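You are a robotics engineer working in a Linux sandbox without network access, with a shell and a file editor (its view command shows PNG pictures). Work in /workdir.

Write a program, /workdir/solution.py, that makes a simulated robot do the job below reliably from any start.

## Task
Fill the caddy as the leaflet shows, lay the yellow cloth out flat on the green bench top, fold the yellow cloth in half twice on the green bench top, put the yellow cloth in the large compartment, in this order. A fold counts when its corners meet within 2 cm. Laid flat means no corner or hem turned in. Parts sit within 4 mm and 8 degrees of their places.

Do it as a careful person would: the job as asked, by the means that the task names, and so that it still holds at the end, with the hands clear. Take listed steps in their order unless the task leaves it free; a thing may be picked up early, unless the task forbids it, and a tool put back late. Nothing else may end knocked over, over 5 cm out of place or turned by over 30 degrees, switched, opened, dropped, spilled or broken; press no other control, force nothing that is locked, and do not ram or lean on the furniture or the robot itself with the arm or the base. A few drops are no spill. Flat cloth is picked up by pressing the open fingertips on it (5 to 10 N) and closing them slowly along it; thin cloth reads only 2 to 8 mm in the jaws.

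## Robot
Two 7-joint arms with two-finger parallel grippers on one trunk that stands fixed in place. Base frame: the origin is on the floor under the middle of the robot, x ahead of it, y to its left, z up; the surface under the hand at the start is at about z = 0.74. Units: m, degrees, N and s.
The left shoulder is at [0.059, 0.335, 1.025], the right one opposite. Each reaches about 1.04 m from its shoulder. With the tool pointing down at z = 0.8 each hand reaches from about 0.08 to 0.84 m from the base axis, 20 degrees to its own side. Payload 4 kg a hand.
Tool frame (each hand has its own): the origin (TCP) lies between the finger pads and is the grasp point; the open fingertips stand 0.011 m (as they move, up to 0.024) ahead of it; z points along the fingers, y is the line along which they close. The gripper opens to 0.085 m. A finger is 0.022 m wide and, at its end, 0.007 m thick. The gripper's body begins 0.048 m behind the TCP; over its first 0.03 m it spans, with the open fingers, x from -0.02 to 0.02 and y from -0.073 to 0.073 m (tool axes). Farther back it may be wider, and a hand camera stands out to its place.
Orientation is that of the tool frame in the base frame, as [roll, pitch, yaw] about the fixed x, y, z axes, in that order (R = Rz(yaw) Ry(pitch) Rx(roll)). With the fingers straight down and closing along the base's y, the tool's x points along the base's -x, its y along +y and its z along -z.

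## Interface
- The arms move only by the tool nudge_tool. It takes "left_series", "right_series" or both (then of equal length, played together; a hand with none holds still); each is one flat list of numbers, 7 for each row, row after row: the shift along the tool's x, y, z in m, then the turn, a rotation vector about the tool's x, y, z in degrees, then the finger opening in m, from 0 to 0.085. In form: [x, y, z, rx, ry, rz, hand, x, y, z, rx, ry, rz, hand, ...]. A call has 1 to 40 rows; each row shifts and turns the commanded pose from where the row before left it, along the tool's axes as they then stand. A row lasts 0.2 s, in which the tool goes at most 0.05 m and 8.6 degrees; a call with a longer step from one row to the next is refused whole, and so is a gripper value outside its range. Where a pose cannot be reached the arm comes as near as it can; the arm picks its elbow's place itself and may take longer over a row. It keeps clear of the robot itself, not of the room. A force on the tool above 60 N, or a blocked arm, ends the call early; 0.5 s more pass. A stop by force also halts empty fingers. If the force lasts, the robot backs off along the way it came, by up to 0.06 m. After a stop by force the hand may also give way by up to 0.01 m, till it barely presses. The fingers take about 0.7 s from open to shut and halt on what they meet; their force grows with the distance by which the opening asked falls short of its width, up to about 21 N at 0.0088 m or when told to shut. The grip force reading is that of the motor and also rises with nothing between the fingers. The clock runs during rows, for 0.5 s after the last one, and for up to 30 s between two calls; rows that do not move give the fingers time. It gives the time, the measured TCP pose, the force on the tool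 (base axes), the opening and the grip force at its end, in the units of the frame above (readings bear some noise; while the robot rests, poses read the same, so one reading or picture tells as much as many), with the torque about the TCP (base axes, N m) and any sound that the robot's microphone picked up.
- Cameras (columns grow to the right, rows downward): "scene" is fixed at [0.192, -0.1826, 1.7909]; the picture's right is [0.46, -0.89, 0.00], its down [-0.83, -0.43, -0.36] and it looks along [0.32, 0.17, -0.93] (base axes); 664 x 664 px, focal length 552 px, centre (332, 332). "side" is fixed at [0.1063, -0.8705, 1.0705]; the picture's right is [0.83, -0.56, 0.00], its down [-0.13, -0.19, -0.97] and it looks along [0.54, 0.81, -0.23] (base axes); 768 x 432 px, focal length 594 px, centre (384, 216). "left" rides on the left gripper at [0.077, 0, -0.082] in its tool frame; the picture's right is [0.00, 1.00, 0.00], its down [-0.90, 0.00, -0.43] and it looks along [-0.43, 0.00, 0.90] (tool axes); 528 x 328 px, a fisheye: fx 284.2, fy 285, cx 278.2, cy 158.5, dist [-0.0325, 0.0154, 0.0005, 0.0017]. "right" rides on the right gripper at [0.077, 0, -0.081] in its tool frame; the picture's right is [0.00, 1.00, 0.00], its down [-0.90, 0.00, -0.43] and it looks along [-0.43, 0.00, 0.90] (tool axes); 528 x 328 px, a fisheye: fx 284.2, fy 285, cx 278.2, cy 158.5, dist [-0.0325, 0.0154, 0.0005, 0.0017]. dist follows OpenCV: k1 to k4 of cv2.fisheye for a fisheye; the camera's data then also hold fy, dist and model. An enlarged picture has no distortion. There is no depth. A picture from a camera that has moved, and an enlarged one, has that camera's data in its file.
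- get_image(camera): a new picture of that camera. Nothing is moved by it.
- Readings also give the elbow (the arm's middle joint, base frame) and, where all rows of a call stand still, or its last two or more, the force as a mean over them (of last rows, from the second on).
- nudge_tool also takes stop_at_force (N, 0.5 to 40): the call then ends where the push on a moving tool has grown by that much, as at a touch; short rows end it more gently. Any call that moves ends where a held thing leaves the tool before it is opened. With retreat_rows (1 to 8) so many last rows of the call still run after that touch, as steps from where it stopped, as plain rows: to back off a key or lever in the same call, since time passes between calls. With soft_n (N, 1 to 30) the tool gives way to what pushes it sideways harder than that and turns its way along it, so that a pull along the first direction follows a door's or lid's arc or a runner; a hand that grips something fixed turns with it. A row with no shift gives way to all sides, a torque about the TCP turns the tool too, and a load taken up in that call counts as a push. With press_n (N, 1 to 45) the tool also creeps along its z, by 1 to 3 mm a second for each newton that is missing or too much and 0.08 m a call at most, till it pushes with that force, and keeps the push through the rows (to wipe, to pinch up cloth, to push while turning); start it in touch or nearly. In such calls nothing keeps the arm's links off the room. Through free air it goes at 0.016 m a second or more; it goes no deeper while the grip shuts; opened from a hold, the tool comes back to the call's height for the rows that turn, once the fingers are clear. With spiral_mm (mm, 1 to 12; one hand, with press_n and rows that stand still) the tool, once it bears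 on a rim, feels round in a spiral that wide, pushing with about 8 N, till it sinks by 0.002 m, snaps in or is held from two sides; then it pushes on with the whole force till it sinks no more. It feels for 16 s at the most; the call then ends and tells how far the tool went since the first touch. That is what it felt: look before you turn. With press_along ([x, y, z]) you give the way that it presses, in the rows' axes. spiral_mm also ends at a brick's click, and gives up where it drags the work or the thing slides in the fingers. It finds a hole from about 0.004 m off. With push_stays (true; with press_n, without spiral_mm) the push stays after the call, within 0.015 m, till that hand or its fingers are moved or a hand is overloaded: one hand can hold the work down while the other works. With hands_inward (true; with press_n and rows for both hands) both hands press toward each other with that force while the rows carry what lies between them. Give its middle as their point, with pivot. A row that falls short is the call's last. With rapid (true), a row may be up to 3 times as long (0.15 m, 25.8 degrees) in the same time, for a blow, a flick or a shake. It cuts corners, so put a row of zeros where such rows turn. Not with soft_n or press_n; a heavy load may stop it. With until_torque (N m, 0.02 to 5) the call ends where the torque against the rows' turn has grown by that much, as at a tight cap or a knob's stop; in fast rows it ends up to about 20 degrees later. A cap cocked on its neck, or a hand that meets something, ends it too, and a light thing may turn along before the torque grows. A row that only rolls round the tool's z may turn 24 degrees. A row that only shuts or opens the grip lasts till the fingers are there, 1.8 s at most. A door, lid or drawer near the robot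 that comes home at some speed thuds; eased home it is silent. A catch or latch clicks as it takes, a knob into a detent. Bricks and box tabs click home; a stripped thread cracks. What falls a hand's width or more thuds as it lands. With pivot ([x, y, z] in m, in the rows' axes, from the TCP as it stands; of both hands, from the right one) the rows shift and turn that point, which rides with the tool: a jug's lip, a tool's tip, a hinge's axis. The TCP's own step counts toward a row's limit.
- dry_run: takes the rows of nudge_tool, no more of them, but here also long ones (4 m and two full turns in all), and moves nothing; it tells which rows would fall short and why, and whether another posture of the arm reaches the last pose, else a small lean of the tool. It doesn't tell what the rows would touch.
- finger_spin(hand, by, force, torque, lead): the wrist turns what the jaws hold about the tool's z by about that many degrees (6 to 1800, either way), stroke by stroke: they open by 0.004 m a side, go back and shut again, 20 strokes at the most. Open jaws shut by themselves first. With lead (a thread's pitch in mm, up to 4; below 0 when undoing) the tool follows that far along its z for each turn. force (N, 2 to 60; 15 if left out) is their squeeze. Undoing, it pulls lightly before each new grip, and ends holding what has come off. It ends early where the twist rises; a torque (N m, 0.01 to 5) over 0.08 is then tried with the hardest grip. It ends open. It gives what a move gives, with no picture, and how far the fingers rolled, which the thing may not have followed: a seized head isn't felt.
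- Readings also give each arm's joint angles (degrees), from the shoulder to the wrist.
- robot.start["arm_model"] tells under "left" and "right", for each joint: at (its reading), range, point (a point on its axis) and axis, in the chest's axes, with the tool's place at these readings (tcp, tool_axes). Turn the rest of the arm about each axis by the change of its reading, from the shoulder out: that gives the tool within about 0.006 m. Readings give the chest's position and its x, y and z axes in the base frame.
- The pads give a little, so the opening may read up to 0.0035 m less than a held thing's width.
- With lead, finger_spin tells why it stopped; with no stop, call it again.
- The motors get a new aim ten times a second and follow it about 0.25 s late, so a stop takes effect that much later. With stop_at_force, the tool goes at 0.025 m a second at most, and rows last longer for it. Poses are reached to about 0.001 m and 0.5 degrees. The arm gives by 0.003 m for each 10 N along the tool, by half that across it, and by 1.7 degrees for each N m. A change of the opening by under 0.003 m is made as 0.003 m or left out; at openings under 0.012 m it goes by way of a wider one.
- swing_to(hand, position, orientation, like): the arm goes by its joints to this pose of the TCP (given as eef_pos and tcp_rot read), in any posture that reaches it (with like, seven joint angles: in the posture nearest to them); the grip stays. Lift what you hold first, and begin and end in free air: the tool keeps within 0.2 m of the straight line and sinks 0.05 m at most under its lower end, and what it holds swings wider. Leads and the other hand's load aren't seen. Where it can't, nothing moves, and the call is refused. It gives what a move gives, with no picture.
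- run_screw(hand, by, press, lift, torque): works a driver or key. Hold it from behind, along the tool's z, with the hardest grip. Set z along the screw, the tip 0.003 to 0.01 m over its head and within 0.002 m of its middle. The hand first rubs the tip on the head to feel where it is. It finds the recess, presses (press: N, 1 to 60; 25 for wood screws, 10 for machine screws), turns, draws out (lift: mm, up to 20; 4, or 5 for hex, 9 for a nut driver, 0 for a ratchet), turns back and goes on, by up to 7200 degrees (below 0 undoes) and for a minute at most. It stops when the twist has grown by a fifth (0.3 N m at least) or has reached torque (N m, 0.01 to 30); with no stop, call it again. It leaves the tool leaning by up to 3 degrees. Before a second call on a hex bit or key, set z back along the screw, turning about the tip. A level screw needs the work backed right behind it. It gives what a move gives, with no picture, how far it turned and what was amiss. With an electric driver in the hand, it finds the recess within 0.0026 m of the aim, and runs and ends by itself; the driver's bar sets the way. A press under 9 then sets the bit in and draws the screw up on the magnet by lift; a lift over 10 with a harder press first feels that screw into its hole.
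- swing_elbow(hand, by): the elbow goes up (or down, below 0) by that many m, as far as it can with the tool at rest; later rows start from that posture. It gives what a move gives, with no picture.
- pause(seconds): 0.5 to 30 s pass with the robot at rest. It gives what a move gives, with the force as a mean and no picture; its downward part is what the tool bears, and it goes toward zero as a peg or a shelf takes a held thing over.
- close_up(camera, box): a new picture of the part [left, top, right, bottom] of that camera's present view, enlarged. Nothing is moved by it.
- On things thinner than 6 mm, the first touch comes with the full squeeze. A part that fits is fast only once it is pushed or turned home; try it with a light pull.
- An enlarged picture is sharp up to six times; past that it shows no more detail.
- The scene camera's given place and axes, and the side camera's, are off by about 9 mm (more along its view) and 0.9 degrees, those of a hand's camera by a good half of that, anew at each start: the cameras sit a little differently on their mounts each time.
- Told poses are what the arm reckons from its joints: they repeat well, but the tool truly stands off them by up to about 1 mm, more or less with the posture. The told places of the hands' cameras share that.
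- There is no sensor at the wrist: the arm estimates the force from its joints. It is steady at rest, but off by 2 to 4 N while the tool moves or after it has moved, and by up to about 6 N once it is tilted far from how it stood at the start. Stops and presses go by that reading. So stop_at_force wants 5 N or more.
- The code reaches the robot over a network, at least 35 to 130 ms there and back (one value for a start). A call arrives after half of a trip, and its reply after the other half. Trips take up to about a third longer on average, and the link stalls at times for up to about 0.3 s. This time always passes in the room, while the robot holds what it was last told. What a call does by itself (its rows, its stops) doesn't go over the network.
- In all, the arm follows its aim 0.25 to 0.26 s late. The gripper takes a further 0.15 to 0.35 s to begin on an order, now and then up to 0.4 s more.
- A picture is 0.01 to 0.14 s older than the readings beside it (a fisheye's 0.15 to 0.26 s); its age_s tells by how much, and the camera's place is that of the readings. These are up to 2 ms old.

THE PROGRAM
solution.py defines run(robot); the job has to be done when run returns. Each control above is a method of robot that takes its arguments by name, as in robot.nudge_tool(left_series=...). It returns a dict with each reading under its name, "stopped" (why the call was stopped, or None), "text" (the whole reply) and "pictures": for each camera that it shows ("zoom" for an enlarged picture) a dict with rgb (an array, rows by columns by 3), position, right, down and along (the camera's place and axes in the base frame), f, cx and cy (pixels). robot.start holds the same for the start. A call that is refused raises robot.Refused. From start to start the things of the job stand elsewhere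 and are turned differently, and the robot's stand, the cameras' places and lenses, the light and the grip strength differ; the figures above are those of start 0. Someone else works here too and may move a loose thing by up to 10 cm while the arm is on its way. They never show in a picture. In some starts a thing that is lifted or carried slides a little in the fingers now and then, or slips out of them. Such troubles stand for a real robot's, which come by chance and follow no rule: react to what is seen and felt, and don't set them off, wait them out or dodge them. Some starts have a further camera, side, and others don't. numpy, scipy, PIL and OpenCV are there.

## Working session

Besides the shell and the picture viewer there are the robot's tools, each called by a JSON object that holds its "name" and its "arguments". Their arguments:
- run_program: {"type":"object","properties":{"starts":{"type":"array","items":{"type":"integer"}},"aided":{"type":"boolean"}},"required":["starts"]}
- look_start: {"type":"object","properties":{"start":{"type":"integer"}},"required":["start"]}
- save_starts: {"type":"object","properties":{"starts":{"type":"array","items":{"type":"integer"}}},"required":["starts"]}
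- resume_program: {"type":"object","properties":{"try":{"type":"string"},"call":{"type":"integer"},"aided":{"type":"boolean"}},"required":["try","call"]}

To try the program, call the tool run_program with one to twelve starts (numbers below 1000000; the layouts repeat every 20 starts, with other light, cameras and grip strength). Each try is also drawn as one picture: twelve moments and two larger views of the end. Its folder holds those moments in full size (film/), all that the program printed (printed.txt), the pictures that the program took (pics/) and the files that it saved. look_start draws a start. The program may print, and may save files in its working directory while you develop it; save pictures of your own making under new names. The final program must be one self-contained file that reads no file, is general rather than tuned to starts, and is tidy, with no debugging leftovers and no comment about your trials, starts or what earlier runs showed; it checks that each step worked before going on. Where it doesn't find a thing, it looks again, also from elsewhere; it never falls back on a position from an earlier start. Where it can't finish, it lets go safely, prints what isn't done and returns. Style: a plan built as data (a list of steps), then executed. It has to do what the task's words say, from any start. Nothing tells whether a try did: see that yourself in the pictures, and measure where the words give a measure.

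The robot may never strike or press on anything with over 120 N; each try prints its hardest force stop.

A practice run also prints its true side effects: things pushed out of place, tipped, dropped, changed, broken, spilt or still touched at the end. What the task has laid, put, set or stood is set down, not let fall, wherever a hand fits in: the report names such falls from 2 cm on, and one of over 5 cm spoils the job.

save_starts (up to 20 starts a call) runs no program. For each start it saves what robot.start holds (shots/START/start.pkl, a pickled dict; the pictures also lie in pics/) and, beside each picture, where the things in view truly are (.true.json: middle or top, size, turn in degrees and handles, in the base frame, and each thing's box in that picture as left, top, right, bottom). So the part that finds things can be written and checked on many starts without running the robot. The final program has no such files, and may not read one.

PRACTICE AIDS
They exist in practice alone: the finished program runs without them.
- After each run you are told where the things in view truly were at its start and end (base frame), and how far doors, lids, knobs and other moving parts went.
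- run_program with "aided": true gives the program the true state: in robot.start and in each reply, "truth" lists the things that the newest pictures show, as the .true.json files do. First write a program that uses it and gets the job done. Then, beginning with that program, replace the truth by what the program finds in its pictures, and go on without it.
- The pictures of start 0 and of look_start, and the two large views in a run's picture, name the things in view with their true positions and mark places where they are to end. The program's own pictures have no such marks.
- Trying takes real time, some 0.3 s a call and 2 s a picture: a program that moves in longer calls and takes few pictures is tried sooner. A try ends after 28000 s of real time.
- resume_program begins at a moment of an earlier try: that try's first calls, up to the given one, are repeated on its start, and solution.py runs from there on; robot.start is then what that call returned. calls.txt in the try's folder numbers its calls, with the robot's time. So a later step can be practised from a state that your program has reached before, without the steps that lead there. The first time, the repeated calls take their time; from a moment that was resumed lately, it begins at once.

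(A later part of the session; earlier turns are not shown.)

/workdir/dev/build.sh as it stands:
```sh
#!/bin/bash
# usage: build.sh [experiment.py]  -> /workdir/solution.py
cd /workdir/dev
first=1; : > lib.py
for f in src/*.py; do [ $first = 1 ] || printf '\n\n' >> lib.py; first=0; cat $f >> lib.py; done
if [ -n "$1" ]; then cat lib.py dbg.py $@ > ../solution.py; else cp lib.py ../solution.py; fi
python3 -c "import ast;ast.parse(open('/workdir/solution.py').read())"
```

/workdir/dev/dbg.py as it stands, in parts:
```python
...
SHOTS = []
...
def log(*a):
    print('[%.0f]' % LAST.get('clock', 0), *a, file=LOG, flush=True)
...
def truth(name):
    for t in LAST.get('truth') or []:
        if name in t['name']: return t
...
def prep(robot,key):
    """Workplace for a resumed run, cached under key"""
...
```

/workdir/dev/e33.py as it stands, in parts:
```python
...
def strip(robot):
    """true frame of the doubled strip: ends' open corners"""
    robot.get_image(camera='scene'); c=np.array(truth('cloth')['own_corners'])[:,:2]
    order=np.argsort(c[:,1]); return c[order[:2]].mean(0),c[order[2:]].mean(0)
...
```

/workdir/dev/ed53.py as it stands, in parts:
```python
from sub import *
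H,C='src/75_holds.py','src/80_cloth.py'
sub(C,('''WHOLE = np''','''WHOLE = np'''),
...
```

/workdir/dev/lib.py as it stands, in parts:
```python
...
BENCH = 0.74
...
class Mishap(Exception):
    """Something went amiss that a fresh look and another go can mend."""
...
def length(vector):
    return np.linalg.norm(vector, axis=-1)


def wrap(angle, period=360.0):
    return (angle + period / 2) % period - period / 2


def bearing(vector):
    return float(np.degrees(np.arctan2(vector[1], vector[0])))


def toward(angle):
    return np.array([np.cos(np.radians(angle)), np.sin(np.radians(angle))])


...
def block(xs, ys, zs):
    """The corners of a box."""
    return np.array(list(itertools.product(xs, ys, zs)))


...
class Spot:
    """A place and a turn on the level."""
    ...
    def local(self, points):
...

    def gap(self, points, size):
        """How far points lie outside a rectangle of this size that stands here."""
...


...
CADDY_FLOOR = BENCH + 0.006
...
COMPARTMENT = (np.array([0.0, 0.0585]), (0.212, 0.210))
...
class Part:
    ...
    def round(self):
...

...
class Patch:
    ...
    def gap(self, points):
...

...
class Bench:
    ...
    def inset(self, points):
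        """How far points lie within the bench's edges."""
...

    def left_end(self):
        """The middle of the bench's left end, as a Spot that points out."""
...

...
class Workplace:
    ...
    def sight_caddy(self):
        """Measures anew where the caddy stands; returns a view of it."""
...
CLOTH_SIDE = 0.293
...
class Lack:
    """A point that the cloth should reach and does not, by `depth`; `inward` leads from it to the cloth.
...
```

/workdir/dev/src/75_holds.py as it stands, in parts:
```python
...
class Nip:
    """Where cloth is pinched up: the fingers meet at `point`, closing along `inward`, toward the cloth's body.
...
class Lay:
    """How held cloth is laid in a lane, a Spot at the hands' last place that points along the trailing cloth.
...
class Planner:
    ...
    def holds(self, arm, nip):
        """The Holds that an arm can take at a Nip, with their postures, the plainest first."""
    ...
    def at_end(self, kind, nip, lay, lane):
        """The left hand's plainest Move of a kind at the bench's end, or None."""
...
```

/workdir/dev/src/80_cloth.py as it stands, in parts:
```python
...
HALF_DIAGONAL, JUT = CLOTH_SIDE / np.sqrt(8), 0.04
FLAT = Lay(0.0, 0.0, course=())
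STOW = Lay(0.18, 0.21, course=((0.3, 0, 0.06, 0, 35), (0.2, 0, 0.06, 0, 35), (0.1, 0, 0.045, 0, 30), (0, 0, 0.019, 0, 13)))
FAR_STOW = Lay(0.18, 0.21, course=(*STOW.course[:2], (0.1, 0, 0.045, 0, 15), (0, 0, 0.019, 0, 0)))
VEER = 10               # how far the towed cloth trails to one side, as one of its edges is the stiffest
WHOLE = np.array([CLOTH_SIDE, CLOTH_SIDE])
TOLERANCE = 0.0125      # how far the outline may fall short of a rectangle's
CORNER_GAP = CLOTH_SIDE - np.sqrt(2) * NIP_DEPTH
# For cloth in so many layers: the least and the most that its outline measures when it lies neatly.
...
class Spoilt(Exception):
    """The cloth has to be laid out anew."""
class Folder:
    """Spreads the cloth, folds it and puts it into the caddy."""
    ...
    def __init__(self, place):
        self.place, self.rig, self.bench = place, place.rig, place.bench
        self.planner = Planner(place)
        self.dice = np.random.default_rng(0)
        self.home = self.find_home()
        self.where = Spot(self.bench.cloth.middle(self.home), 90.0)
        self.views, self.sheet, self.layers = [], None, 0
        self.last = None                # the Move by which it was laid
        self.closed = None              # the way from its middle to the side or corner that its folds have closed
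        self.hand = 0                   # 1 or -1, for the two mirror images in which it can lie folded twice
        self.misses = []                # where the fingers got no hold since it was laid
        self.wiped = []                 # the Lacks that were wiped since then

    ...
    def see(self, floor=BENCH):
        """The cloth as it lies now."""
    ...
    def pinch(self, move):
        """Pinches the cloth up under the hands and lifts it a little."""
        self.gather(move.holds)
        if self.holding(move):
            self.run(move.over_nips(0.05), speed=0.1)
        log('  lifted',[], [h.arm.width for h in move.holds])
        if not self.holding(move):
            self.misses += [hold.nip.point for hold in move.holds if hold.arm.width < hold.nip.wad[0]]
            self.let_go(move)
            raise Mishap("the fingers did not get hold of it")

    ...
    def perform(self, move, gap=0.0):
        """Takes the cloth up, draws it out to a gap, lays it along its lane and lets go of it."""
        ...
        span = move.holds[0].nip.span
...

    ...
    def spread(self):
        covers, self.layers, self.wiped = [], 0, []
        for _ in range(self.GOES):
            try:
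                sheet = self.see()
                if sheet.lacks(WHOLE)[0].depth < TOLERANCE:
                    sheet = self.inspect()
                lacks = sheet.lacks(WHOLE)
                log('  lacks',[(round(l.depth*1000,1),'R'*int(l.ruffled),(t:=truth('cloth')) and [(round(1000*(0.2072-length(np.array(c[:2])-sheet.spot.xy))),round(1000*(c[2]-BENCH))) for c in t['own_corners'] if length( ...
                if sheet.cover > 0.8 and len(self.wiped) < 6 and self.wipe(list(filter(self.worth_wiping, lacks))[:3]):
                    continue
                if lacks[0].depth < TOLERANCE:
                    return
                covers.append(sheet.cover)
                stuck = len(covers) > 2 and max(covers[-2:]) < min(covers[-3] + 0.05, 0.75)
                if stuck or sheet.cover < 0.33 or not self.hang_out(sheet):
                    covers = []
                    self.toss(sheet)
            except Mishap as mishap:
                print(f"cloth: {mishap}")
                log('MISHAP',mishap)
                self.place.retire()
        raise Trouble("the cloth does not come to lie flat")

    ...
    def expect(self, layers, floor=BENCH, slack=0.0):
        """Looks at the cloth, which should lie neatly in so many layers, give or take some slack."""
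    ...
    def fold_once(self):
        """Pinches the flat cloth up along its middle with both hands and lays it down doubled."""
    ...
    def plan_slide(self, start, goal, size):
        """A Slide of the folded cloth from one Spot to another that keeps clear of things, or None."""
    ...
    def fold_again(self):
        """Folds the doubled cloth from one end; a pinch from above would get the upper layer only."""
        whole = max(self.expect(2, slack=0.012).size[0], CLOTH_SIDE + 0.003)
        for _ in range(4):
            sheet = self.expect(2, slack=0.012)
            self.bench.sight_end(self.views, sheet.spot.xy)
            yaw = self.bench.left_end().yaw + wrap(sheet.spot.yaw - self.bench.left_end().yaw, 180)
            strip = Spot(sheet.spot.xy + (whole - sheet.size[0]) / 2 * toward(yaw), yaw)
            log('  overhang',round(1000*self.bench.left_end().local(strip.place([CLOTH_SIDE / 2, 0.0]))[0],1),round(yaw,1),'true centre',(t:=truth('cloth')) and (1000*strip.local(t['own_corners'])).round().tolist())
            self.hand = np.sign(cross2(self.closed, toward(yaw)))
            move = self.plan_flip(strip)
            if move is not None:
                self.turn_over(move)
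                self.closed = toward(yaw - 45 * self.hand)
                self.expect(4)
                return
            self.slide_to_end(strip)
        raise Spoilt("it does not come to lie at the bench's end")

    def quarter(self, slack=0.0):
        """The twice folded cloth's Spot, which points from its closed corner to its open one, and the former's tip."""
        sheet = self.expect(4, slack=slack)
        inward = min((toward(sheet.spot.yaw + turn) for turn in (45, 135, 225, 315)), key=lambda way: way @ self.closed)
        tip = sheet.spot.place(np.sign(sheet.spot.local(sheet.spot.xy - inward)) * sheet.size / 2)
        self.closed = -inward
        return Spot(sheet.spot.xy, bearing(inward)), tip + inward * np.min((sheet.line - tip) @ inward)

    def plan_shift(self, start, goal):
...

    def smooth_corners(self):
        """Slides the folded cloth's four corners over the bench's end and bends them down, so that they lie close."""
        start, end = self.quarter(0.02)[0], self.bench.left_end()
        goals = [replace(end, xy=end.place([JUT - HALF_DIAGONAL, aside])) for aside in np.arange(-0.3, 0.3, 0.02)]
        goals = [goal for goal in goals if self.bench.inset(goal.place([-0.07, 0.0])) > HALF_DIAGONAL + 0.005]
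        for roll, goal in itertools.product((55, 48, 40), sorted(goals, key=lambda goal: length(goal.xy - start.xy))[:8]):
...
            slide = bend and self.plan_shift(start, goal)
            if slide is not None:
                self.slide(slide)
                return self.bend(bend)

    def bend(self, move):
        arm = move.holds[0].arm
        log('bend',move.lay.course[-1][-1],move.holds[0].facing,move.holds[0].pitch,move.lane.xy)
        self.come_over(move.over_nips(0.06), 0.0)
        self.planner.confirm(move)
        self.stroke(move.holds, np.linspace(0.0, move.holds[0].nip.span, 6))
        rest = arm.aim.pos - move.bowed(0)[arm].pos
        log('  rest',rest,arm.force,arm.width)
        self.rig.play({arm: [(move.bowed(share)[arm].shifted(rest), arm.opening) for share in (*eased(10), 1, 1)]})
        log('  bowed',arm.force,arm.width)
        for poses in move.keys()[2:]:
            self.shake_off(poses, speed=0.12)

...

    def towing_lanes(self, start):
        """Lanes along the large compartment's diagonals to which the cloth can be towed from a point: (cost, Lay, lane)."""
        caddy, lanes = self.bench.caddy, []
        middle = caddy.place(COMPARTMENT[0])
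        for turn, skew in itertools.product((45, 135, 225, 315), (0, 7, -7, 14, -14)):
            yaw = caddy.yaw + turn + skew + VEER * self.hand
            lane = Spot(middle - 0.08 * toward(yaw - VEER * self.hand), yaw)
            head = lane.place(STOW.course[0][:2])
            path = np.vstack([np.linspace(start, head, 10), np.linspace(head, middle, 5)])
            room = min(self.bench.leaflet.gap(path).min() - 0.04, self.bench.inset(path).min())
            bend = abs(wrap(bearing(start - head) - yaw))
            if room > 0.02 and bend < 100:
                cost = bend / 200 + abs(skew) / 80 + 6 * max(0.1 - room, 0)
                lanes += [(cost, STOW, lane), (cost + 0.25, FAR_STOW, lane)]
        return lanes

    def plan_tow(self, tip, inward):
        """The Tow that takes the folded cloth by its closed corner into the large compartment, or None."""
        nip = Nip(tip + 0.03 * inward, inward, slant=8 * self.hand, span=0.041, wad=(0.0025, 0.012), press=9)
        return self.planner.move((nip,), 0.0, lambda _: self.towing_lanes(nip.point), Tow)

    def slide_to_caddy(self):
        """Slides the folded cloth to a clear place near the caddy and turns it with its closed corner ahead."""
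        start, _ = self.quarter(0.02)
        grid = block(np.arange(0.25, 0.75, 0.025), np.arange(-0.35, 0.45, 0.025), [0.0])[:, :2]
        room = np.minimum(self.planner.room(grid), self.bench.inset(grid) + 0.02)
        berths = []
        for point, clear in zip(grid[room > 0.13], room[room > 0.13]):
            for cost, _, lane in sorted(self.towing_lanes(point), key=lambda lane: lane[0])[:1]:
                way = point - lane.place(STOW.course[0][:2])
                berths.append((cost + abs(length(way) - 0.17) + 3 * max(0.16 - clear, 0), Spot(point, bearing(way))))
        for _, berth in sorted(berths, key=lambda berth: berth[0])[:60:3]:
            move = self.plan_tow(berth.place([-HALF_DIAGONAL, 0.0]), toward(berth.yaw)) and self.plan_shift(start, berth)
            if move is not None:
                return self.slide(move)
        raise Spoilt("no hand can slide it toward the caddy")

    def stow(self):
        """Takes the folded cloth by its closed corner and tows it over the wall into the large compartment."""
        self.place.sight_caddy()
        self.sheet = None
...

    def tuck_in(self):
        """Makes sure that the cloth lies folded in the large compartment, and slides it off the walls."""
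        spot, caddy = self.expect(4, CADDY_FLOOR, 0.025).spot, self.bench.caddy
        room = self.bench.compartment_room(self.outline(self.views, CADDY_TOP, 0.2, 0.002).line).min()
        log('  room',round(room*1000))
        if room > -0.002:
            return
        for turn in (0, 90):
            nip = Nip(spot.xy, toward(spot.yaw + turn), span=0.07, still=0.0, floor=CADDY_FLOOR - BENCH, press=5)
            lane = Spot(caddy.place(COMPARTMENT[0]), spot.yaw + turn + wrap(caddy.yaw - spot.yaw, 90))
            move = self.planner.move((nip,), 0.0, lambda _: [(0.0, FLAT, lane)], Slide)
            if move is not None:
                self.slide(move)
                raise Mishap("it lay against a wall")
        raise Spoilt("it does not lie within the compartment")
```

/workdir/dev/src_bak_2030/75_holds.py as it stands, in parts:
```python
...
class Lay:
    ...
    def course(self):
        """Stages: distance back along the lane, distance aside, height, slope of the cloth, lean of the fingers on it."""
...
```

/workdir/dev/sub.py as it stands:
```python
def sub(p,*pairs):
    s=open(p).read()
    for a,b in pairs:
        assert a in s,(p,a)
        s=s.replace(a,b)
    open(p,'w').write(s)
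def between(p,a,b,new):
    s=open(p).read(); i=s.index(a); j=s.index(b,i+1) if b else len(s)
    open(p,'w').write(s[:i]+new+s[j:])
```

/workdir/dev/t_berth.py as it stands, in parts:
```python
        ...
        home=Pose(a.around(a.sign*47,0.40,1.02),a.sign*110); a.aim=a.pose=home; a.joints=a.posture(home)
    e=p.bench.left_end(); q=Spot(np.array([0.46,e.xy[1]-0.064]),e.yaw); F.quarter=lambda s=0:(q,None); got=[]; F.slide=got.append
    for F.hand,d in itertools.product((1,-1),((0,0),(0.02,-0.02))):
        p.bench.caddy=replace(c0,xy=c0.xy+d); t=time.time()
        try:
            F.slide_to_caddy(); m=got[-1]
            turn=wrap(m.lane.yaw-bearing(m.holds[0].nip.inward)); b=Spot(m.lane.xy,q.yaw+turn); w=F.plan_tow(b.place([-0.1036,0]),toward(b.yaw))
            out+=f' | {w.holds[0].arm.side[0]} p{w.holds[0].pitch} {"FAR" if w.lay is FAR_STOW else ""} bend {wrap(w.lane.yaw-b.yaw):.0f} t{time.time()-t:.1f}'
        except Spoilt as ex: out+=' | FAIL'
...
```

View /workdir/my/a.png

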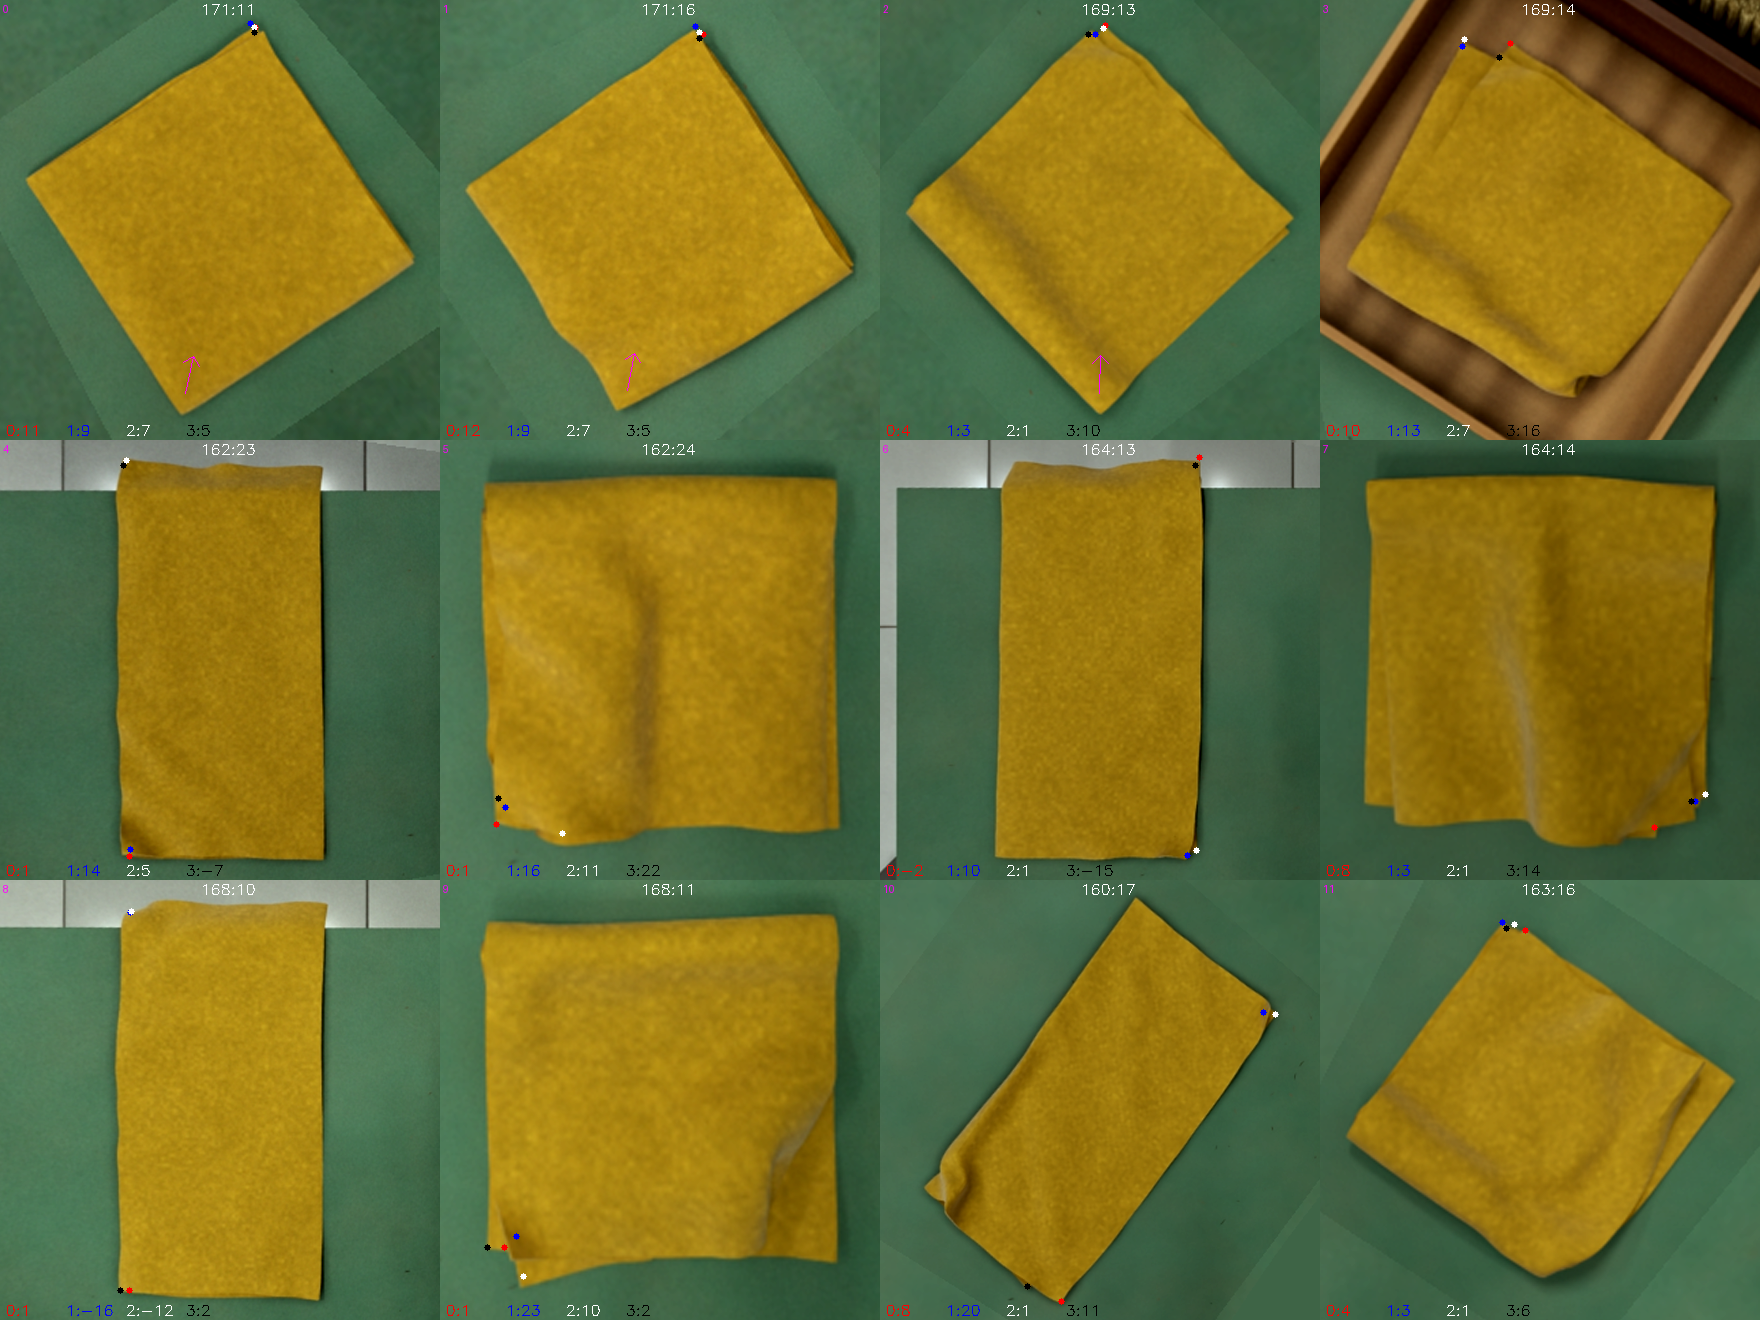

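```bash
cd /workdir/dev; cat > ed54.py <<'EOF'
from sub import *
H,C='src/75_holds.py','src/80_cloth.py'
between(C,'STOW = Lay','WHOLE = np','''STOW = Lay(0.125, 0.147, course=((0.3, 0, 0.065, 0, 35), (0.17, 0, 0.065, 0, 35), (0.08, 0, 0.045, 0, 30), (0, 0, 0.017, 0, 13)))
FAR_STOW = replace(STOW, course=(*STOW.course[:2], (0.08, 0, 0.045, 0, 15), (0, 0, 0.017, 0, 0)))
''')
between(C,'    def quarter(','    def smooth_corners','''    def quarter(self, slack=0.0):
        """The twice folded cloth's Spot, which points from its crease to its hems, and the middle of that crease."""
        sheet = self.expect(4, slack=slack)
        spot = replace(sheet.spot, yaw=bearing(-self.closed) + wrap(sheet.spot.yaw - bearing(-self.closed), 90))
        along, aside = spot.local(sheet.line).T
        return spot, spot.place([along[np.abs(aside) < 0.02].min(), 0.0])

''')
between(C,'    def smooth_corners','    def bend(','''    def smooth_corners(self):
        """Slides the folded cloth's four corners over the bench's end and bends them down, so that they lie close."""
        start, end = self.quarter(ANY_DROOP)[0], self.bench.left_end()
        goals = [replace(end, xy=end.place([JUT - HALF_DIAGONAL, aside])) for aside in np.arange(-0.3, 0.3, 0.02)]
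        goals = [goal for goal in goals if self.bench.inset(goal.place([-0.07, 0.0])) > HALF_DIAGONAL + 0.005]
        for roll, goal in itertools.product((55, 48, 40), sorted(goals, key=lambda goal: length(goal.xy - start.xy))[:8]):
            nip = Nip(goal.place([HALF_DIAGONAL - JUT - 0.009, 0.0]), -toward(goal.yaw), span=0.037, press=6)
            bend = self.planner.at_end(Bend, nip, replace(FLAT, course=((0, 0, 0, 0, roll),)), goal)
            slide = bend and self.plan_slide(start, replace(goal, yaw=goal.yaw + 45 * self.hand), WHOLE / 2)
            if slide is not None:
                self.slide(slide)
                return self.bend(bend)

''')
between(C,'    def towing_lanes','    def tuck_in','''    def towing_lanes(self, start):
        """Lanes across the large compartment to which the cloth can be towed from a point: (cost, Lay, lane)."""
        caddy, lanes = self.bench.caddy, []
        middle = caddy.place(COMPARTMENT[0])
        for turn, skew in itertools.product((0, 90, 180, 270), (0, 6, -6, 12, -12)):
            yaw = caddy.yaw + turn + skew
            lane = Spot(middle - 0.052 * toward(yaw), yaw)
            head = lane.place(STOW.course[0][:2])
            path = np.vstack([np.linspace(start, head, 10), np.linspace(head, middle, 5)])
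            room = min(self.bench.leaflet.gap(path).min() - 0.04, self.bench.inset(path).min())
            bend = abs(wrap(bearing(start - head) - yaw))
            if room > 0.02 and bend < 100:
                cost = bend / 200 + abs(skew) / 80 + 6 * max(0.09 - room, 0)
                lanes += [(cost, STOW, lane), (cost + 0.25, FAR_STOW, lane)]
        return lanes

    def plan_tow(self, crease, inward):
        """The Tow that takes the folded cloth by its crease into the large compartment, or None."""
        depth = 0.03 + 0.004 * (len(self.misses) % 3)
        nip = Nip(crease + depth * inward, inward, span=depth + 0.011, wad=(0.0027, 0.012), roll=9, press=9)
        return self.planner.move((nip,), 0.0, lambda _: self.towing_lanes(nip.point), Tow)

    def slide_to_caddy(self):
        """Slides the folded cloth to a clear place near the caddy and turns it with its crease ahead."""
        start, _ = self.quarter(ANY_DROOP)
        grid = block(np.arange(0.25, 0.75, 0.025), np.arange(-0.35, 0.45, 0.025), [0.0])[:, :2]
        room = np.minimum(self.planner.room(grid), self.bench.inset(grid) + 0.02)
        berths = []
        for point, clear in zip(grid[room > 0.13], room[room > 0.13]):
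            for cost, _, lane in sorted(self.towing_lanes(point), key=lambda lane: lane[0])[:1]:
                way = point - lane.place(STOW.course[0][:2])
                berths.append((cost + abs(length(way) - 0.14) + 3 * max(0.15 - clear, 0), Spot(point, bearing(way))))
        berths = [berth for _, berth in sorted(berths, key=lambda berth: berth[0])]
        for berth in berths[:30:3] + berths[30::12]:
            move = (self.plan_tow(berth.place([-CLOTH_SIDE / 4, 0.0]), toward(berth.yaw))
                    and self.plan_slide(start, berth, WHOLE / 2))
            if move is not None:
                return self.slide(move)
        raise Spoilt("no hand can slide it toward the caddy")

    def stow(self):
        """Takes the folded cloth by its crease and tows it over the wall into the large compartment."""
        self.place.sight_caddy()
        self.sheet = None
        spot, crease = self.quarter(0.004)
        move = self.plan_tow(crease, toward(spot.yaw))
        if move is None:
            self.slide_to_caddy()
            raise Mishap("it lay out of reach")
        self.perform(move)

''')
sub(C,('''                self.closed = toward(yaw - 45 * self.hand)
''','''                self.closed = toward(yaw)
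                for side in (-self.hand, self.hand):
                    edge = strip.place([0.022 - CLOTH_SIDE / 2, side * CLOTH_SIDE / 4])
                    self.wipe([Lack(edge, toward(yaw - 90 * side), 0.03, True)])
'''),
("the way from its middle to the side or corner that its folds have closed","the way from its middle to the side that its last fold has closed"),
('CORNER_GAP = ','ANY_DROOP = 0.06        # how much more where a corner hangs over the bench\'s end\nCORNER_GAP = '),
("self.misses += [hold.nip.point for hold in move.holds if hold.arm.width < hold.nip.wad[0]]","self.misses += [hold.nip.point for hold in move.holds if hold.arm.width <= hold.nip.wad[0]]"))
EOF
python3 ed54.py; cat > e51.py <<'EOF'
def report(robot,tag,lane=None):
    robot.get_image(camera='scene'); t=truth('cloth'); c=np.array(t['own_corners']); lane=lane or Spot(c[1,:2],bearing(-FF[0].closed)); q=np.int32(np.round(1000*np.c_[lane.local(c),c[:,2]-BENCH]))
    log(tag,q.tolist(),'xy',int(max(length((p-r)[:2]) for p in q for r in q)),'3d',int(max(length(p-r) for p in q for r in q)),'top',round(1000*(t['top_z']-BENCH)),'shot',len(SHOTS),'call',robot.n)
FF=[]
@exp
def run(robot):
    place=prep(robot,'154'); F=Folder(place); F.where=Spot(np.array([0.53,0.1]),90.0); FF.append(F)
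    w=F.wipe
    def wipe(l): report(robot,'before wipe'); return w(l)
    F.wipe=wipe
    F.fold_once(); F.fold_again(); report(robot,'folded')
    F.slide_to_caddy(); report(robot,'slid'); log('closed',F.closed,F.hand,F.where)
    p=F.pinch
    def pinch(m):
        p(m); robot.get_image(camera=m.holds[0].arm.side); report(robot,'pinched')
    F.pinch=pinch
    for _ in range(3):
        try: F.stow(); break
        except Mishap as m: log(m)
    F.closed=-toward(F.last.lane.yaw); report(robot,'stowed'); log('rel',wrap(F.see(CADDY_FLOOR).spot.yaw-F.last.lane.yaw,90),F.last.lane.local(F.sheet.spot.xy),'hand',F.hand)
    F.tuck_in()
EOF
./build.sh e51.py; sed -i 's/b.place(\[-0.1036,0\])/b.place([-0.073,0])/; s/q=Spot(np.array(\[0.46,e.xy\[1\]-0.064\]),e.yaw); F.quarter=lambda s=0:(q,None);//; s/        p.bench.caddy=replace/        q=Spot(np.array([0.46,e.xy[1]-0.064]),e.yaw+45*F.hand); F.quarter=lambda s=0:(q,None)\n        p.bench.caddy=replace/; s/e=p.bench.left_end();  got/e=p.bench.left_end(); got/; s/ bend {wrap(w.lane.yaw-b.yaw):.0f}/ bend {wrap(w.lane.yaw-b.yaw):.0f} rel {wrap(w.lane.yaw-c0.yaw):.0f}/' t_berth.py; (timeout 100 python3 t_berth.py 0 1 2 3 4 5 6 7 8 9 & timeout 100 python3 t_berth.py 15 10 11 12 13 14 16 17 18 19; wait); grep -n "^COMPARTMENT" src/*.py; grep -E "aside|down" ../runs/148_start154/log.txt | cut -c1-150
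```

```text
0 | r p0  bend 2 rel 0 t1.3 | r p0  bend 5 rel 0 t1.5 | r p0  bend 2 rel 0 t1.4 | r p0  bend 5 rel 0 t1.2
15 | r p0  bend 3 rel -174 t1.9 | r p0  bend 5 rel -174 t1.9 | r p0  bend 3 rel -174 t2.0 | r p0  bend 5 rel -174 t1.3
1 | r p0  bend -8 rel 102 t1.0 | r p0  bend -16 rel 102 t1.0 | r p0  bend -8 rel 102 t1.0 | r p0  bend -16 rel 102 t1.0
10 | r p0  bend -2 rel 0 t1.3 | r p0  bend -0 rel 0 t1.4 | r p0  bend -2 rel 0 t2.0 | r p0  bend -0 rel 0 t1.8
2 | l p0  bend -1 rel 0 t1.1 | r p0  bend 0 rel 6 t1.3 | l p0  bend -1 rel 0 t1.9 | r p0  bend 0 rel 6 t1.7
11 | r p0  bend -11 rel 12 t1.3 | r p0  bend -30 rel 12 t1.5 | r p0  bend -11 rel 12 t1.5 | r p0  bend -30 rel 12 t2.0
3 | r p0  bend -1 rel -84 t1.3 | r p0  bend -9 rel -84 t1.4 | r p0  bend -1 rel -84 t1.6 | r p0  bend -9 rel -84 t1.3
12 | r p0  bend -13 rel -90 t1.0 | r p0  bend -4 rel -84 t1.3 | r p0  bend -13 rel -90 t1.6 | r p0  bend -4 rel -84 t1.4
4 | r p0  bend -10 rel -168 t1.2 | r p0  bend -18 rel -168 t1.1 | r p0  bend -10 rel -168 t1.9 | r p0  bend -18 rel -168 t1.4
13 | r p0  bend -16 rel 90 t1.3 | r p0  bend -7 rel 96 t1.3 | r p0  bend -16 rel 90 t1.2 | r p0  bend -7 rel 96 t1.3
5 | r p0  bend 1 rel -102 t1.8 | r p0  bend 5 rel -96 t1.4 | r p0  bend 1 rel -102 t1.7 | r p0  bend 5 rel -96 t1.3
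14 | r p0  bend -30 rel -168 t1.4 | r p0  bend -38 rel -168 t1.7 | r p0  bend -30 rel -168 t1.8 | r p0  bend -38 rel -168 t1.7
6 | r p0  bend -3 rel 96 t1.2 | r p0  bend -1 rel 96 t1.2 | r p0  bend -3 rel 96 t1.3 | r p0  bend -1 rel 96 t1.2
7 | r p10  bend 4 rel 90 t1.6 | r p10  bend -3 rel 90 t1.0 | r p10  bend 4 rel 90 t1.7 | r p10  bend -3 rel 90 t1.4
16 | r p0  bend 1 rel 90 t1.8 | r p0  bend -0 rel 90 t1.9 | r p0  bend 1 rel 90 t1.8 | r p0  bend -0 rel 90 t1.4
17 | r p0  bend 15 rel -90 t1.4 | r p0  bend 7 rel -90 t1.7 | r p0  bend 15 rel -90 t1.6 | r p0  bend 7 rel -90 t1.7
8 | r p0  bend 63 rel -180 t1.9 | r p0  bend 18 rel 168 t2.3 | r p0  bend 63 rel -180 t2.2 | r p0  bend 18 rel 168 t2.2
18 | r p0  bend 24 rel -12 t1.5 | r p0  bend 15 rel -12 t2.3 | r p0  bend 24 rel -12 t2.2 | r p0  bend 15 rel -12 t2.4
9 | r p0  bend -3 rel -78 t1.4 | r p0  bend -13 rel -78 t1.6 | r p0  bend -3 rel -78 t1.7 | r p0  bend -13 rel -78 t1.8
19 | r p0  bend 57 rel 168 t2.0 | r p0  bend 49 rel 168 t1.4 | r p0  bend 57 rel 168 t1.2 | r p0  bend 49 rel 168 t1.4
src/40_things.py:24:COMPARTMENT = (np.array([0.0, 0.0585]), (0.212, 0.210))
[702] aside 0.03 gripped w 0.0027 [[-15, 66, 17], [-18, 75, 1], [274, 70, 9], [261, 68, 31]] xy 292 3d 292 top 31 shot 11
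[710]   down {} [[-16, 66, 15], [-18, 74, 1], [-5, 69, 39], [-19, 69, 20]] xy 14 3d 40 top 39 shot 12
[725]   down {'trail': np.float64(-0.025)} [[-17, 67, 13], [-18, 75, 1], [-6, 69, 38], [-17, 68, 17]] xy 13 3d 39 top 38 shot 15
[740]   down {'lag': 30} [[-13, 70, 8], [-14, 76, 1], [-9, 69, 36], [-20, 66, 17]] xy 11 3d 36 top 40 shot 18
[760] aside 0.018 gripped w 0.0023 [[-5, 68, 17], [-8, 77, 1], [265, 53, -20], [260, 56, 40]] xy 274 3d 274 top 40 shot 21
[768]   down {} [[-3, 67, 19], [-6, 77, 1], [29, 63, 50], [-23, 61, 28]] xy 52 3d 61 top 50 shot 22
[784]   down {'lag': 30} [[-2, 68, 19], [-6, 77, 1], [163, 29, 4], [-16, 61, 40]] xy 181 3d 185 top 43 shot 25
[804] aside 0.04 gripped w 0.0034 [[37, 66, 17], [26, 70, 1], [223, 43, 1], [276, 82, 17]] xy 250 3d 250 top 28 shot 28
[812]   down {'trail': np.float64(-0.035)} [[40, 83, 5], [33, 86, 1], [78, 112, 26], [-12, 82, 31]] xy 94 3d 95 top 48 shot 29
[826]   down {'flat': 0.65} [[35, 82, 5], [33, 85, 1], [121, 85, 9], [-12, 83, 32]] xy 133 3d 134 top 50 shot 32
[840]   down {'flat': 0.65, 'trail': np.float64(-0.03)} [[36, 83, 6], [33, 86, 1], [131, 86, 9], [-12, 82, 30]] xy 143 3d 144 top 48 shot 35
```

```bash
cd /workdir; ls dev/src; wc -l dev/src/*.py; tail -30 solution.py
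```

```text
10_motion.py
20_camera.py
30_sight.py
40_things.py
50_workplace.py
55_handling.py
58_retrieving.py
60_filling.py
70_sheet.py
75_holds.py
80_cloth.py
90_plan.py
   468 dev/src/10_motion.py
    81 dev/src/20_camera.py
   211 dev/src/30_sight.py
   318 dev/src/40_things.py
   131 dev/src/50_workplace.py
   110 dev/src/55_handling.py
   163 dev/src/58_retrieving.py
   220 dev/src/60_filling.py
   129 dev/src/70_sheet.py
   301 dev/src/75_holds.py
   579 dev/src/80_cloth.py
    76 dev/src/90_plan.py
  2787 total
        for turn in (0,10,-10,20,-20,35,-35,50,-50):
            p=viewing_pose(np.array(target),dist,heading+turn,pitch)
            if arm.posture(p) is not None and p.pos[2]>BENCH+0.04 and any(map(arm.can_run,arm.routes(p,CRUISE))):
                place.reach(arm,p,opening=0.085,still=2); log('watch',pitch,turn); return
    log('no watch')
def peek(place,arm,p,r=0.1):
    v=View({**CAMERA_AXES,'position':CAMERA_PLACE,'rgb':np.zeros((328,528,3)),'f':284,'cx':278,'cy':158,'model':'fisheye','dist':[-0.0325,0.0154,0.0005,0.0017]})
    q=(np.array(p)-arm.pose.pos)@arm.pose.axes; u=v.project(q); k=r*284/length(q-CAMERA_PLACE)
    place.rig.robot.close_up(camera=arm.side,box=[float(x) for x in np.clip((u[0]-k,u[1]-k*0.7,u[0]+k,u[1]+k*0.7),0,(528,328,528,328))])
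def report(robot,tag,lane=None):
    robot.get_image(camera='scene'); t=truth('cloth'); c=np.array(t['own_corners']); lane=lane or Spot(c[1,:2],bearing(-FF[0].closed)); q=np.int32(np.round(1000*np.c_[lane.local(c),c[:,2]-BENCH]))
    log(tag,q.tolist(),'xy',int(max(length((p-r)[:2]) for p in q for r in q)),'3d',int(max(length(p-r) for p in q for r in q)),'top',round(1000*(t['top_z']-BENCH)),'shot',len(SHOTS),'call',robot.n)
FF=[]
@exp
def run(robot):
    place=prep(robot,'154'); F=Folder(place); F.where=Spot(np.array([0.53,0.1]),90.0); FF.append(F)
    w=F.wipe
    def wipe(l): report(robot,'before wipe'); return w(l)
    F.wipe=wipe
    F.fold_once(); F.fold_again(); report(robot,'folded')
    F.slide_to_caddy(); report(robot,'slid'); log('closed',F.closed,F.hand,F.where)
    p=F.pinch
    def pinch(m):
        p(m); robot.get_image(camera=m.holds[0].arm.side); report(robot,'pinched')
    F.pinch=pinch
    for _ in range(3):
        try: F.stow(); break
        except Mishap as m: log(m)
    F.closed=-toward(F.last.lane.yaw); report(robot,'stowed'); log('rel',wrap(F.see(CADDY_FLOOR).spot.yaw-F.last.lane.yaw,90),F.last.lane.local(F.sheet.spot.xy),'hand',F.hand)
    F.tuck_in()
```

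{"name": "resume_program", "arguments": {"try": "145_start154", "call": 263, "aided": true}}

```text
start 154: the program ran to its end; ended at 814 s after 87 calls; force stops 0; side effects: none; picture: runs/151_start154/film.png
truly, at the start (base frame, m): wooden caddy middle [0.56, -0.269, 0.755], turned -118.0 degrees; divider middle [0.44, 0.359, 0.758], turned -98.0 degrees; cream shoe brush middle [0.553, 0.068, 0.759], turned 125.0 degrees; black shoe brush middle [0.518, 0.298, 0.759], turned -97.0 degrees; round dauber middle [0.484, 0.185, 0.758], turned 17.0 degrees; red wax tin middle [0.378, 0.358, 0.752], turned -162.0 degrees; yellow cloth middle [0.746, 0.346, 0.76], its own corners [[0.718, 0.352, 0.741], [0.755, 0.258, 0.742], [0.758, 0.422, 0.744], [0.704, 0.443, 0.742]], 26% lying open; green bench top top [0.68, 0.0, 0.74], turned -90.0 degrees; large compartment top [0.612, -0.297, 0.746], turned -118.0 degrees
truly, at the end (base frame, m): wooden caddy middle [0.558, -0.268, 0.755], turned -118.0 degrees; divider middle [0.512, -0.242, 0.764], turned -118.0 degrees; cream shoe brush middle [0.493, -0.201, 0.765], turned 62.0 degrees; black shoe brush middle [0.448, -0.177, 0.765], turned -118.0 degrees; round dauber middle [0.448, -0.287, 0.764], turned -11.0 degrees; red wax tin middle [0.404, -0.263, 0.758], turned -168.0 degrees; yellow cloth middle [0.618, -0.286, 0.75], its own corners [[0.703, -0.24, 0.75], [0.708, -0.243, 0.747], [0.699, -0.261, 0.771], [0.698, -0.228, 0.748]], 27% lying open; green bench top top [0.68, 0.0, 0.74], turned -90.0 degrees; large compartment top [0.61, -0.295, 0.746], turned -118.0 degrees
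```

```bash
cd /workdir; cat runs/151_start154/log.txt | cut -c1-260
```

```text
[604] SEE 0 cover 1.00 size [301. 297.] lacks [8, 5, 1, 0]  | open 0.97 top 0.761 d 286 277 278 284 398 398
[604] expect 1 [301. 297.] lack 8 fill 0.963
[604] fold 1 along last trail None
[604] move [('right', 1, 0, [0.529, -0.024]), ('left', 1, 0, [0.53, 0.232])] 0.262 [0.48 0.08] 180 face 1
[624]   astray 0
[624]   dry every row is in reach
[636]   gathered [0.0046, 0.0023] [0.0023, 0.0023]
[637]   lifted [] [0.0023, 0.0023]
[646]   laid [0.0023, 0.0023] [-1. -2.  0.] [2. 1. 1.]
[667] SEE 1 cover 0.51 size [303. 150.] lacks [145, 143, 144, 43]  | open 0.53 top 0.766 d 20 293 30 278 292 281
[667] expect 2 [303. 150.] lack 1 fill 0.973
[667] expect 2 [303. 150.] lack 1 fill 0.973
[667] expect 2 [303. 150.] lack 1 fill 0.973
[667]   end shift 1.5 13 err -0.5
[667]   overhang -421.5 90.0 true centre [[-143.0, 64.0], [-145.0, 74.0], [148.0, 74.0], [135.0, 64.0]]
[667] slide left 1 0 [0.4192 0.0815] [0.4375 0.529 ] 0
[675]   astray 0
[685]   ! 28 nudge_tool stopped in row 2 (left hand): the held thing left the tool; the commanded pose is now the measured one {}
[688] SEE 2 cover 0.50 size [296. 151.] lacks [145, 144, 143, 43]  | open 0.49 top 0.758 d 20 279 35 285 278 288
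[688] expect 2 [296. 151.] lack 4 fill 0.961
[688]   end shift 0.5 33 err 0.0
[688]   overhang 24.9 90.0 true centre [[-144.0, 64.0], [-146.0, 74.0], [132.0, 74.0], [141.0, 66.0]]
[688] flip -1 0 [0.409  0.4009] 90
[693]   astray 0
[698]   under [-2.46  2.23  1.32]
[702]   lifted [] [0.0023]
[710]   laid 0.0023 [ 5.43 -2.94 -1.23]
[715] before wipe [[1, 6, 3], [0, 0, 1], [0, 9, 30], [3, 11, 3]] xy 11 3d 30 top 30 shot 11 call 42
[715] wipe [('left', 0, [0.43, 0.404])]
[728]   ! 46 nudge_tool stopped in row 2 (left hand): the held thing left the tool; the commanded pose is now the measured one {}
[728] before wipe [[1, 7, 3], [0, 0, 1], [0, 17, 30], [6, 9, 3]] xy 17 3d 33 top 30 shot 12 call 48
[728] wipe [('left', 0, [0.448, 0.404])]
[740] SEE 3 cover 0.27 size [155. 154.] lacks [207, 150, 149, 143]  | open 0.27 top 0.767 d 5 30 28 12 26 15
[740] expect 4 [155. 154.] lack 4 fill 0.962
[740] folded [[0, 5, 3], [0, 0, 1], [1, 15, 27], [10, 11, 1]] xy 15 3d 30 top 27 shot 15 call 56
[740] expect 4 [155. 154.] lack 4 fill 0.962
[740] slide left 1 10 [0.4488 0.4479] [0.675 0.1  ] 177
[746]   astray 0
[758] slid [[1, 6, 3], [0, 0, 1], [2, 16, 27], [10, 12, 1]] xy 16 3d 30 top 27 shot 17 call 62
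[758] closed [-0.0508 -0.9987] 1.0 Spot(xy=array([0.675, 0.1  ]), yaw=270.16012002402834)
[767] caddy ([1.7, 0.5], 0.47)
[775] SEE 4 cover 0.26 size [155. 152.] lacks [210, 154, 150, 143]  | open 0.26 top 0.767 d 6 31 28 11 26 16
[775] expect 4 [155. 152.] lack 5 fill 0.963
[775] move [('right', 1, 0, [0.671, 0.059])] 0.0 [ 0.5963 -0.3434] 434 face 1
[786]   astray 0
[794]   gathered [0.0103] [0.0099]
[795]   lifted [] [0.0099]
[795] pinched [[1, 5, 3], [0, 0, 1], [-8, 9, 24], [10, 11, 2]] xy 18 3d 28 top 60 shot 23 call 78
[804]   laid [0.0099] [ 1. -0.  1.]
[808] stowed [[2, 6, 10], [0, 0, 7], [-20, 4, 31], [12, 14, 8]] xy 33 3d 40 top 31 shot 24 call 84
[814] SEE 5 cover 0.28 size [169. 164.] lacks [199, 150, 141, 141]  | open 0.27 top 0.771 d 7 31 40 13 30 18
[814] rel -2.229148581830543 [ 0.0647 -0.0088] hand 1.0
[814] expect 4 [169. 164.] lack 1 fill 0.885
[814]   room -1
```

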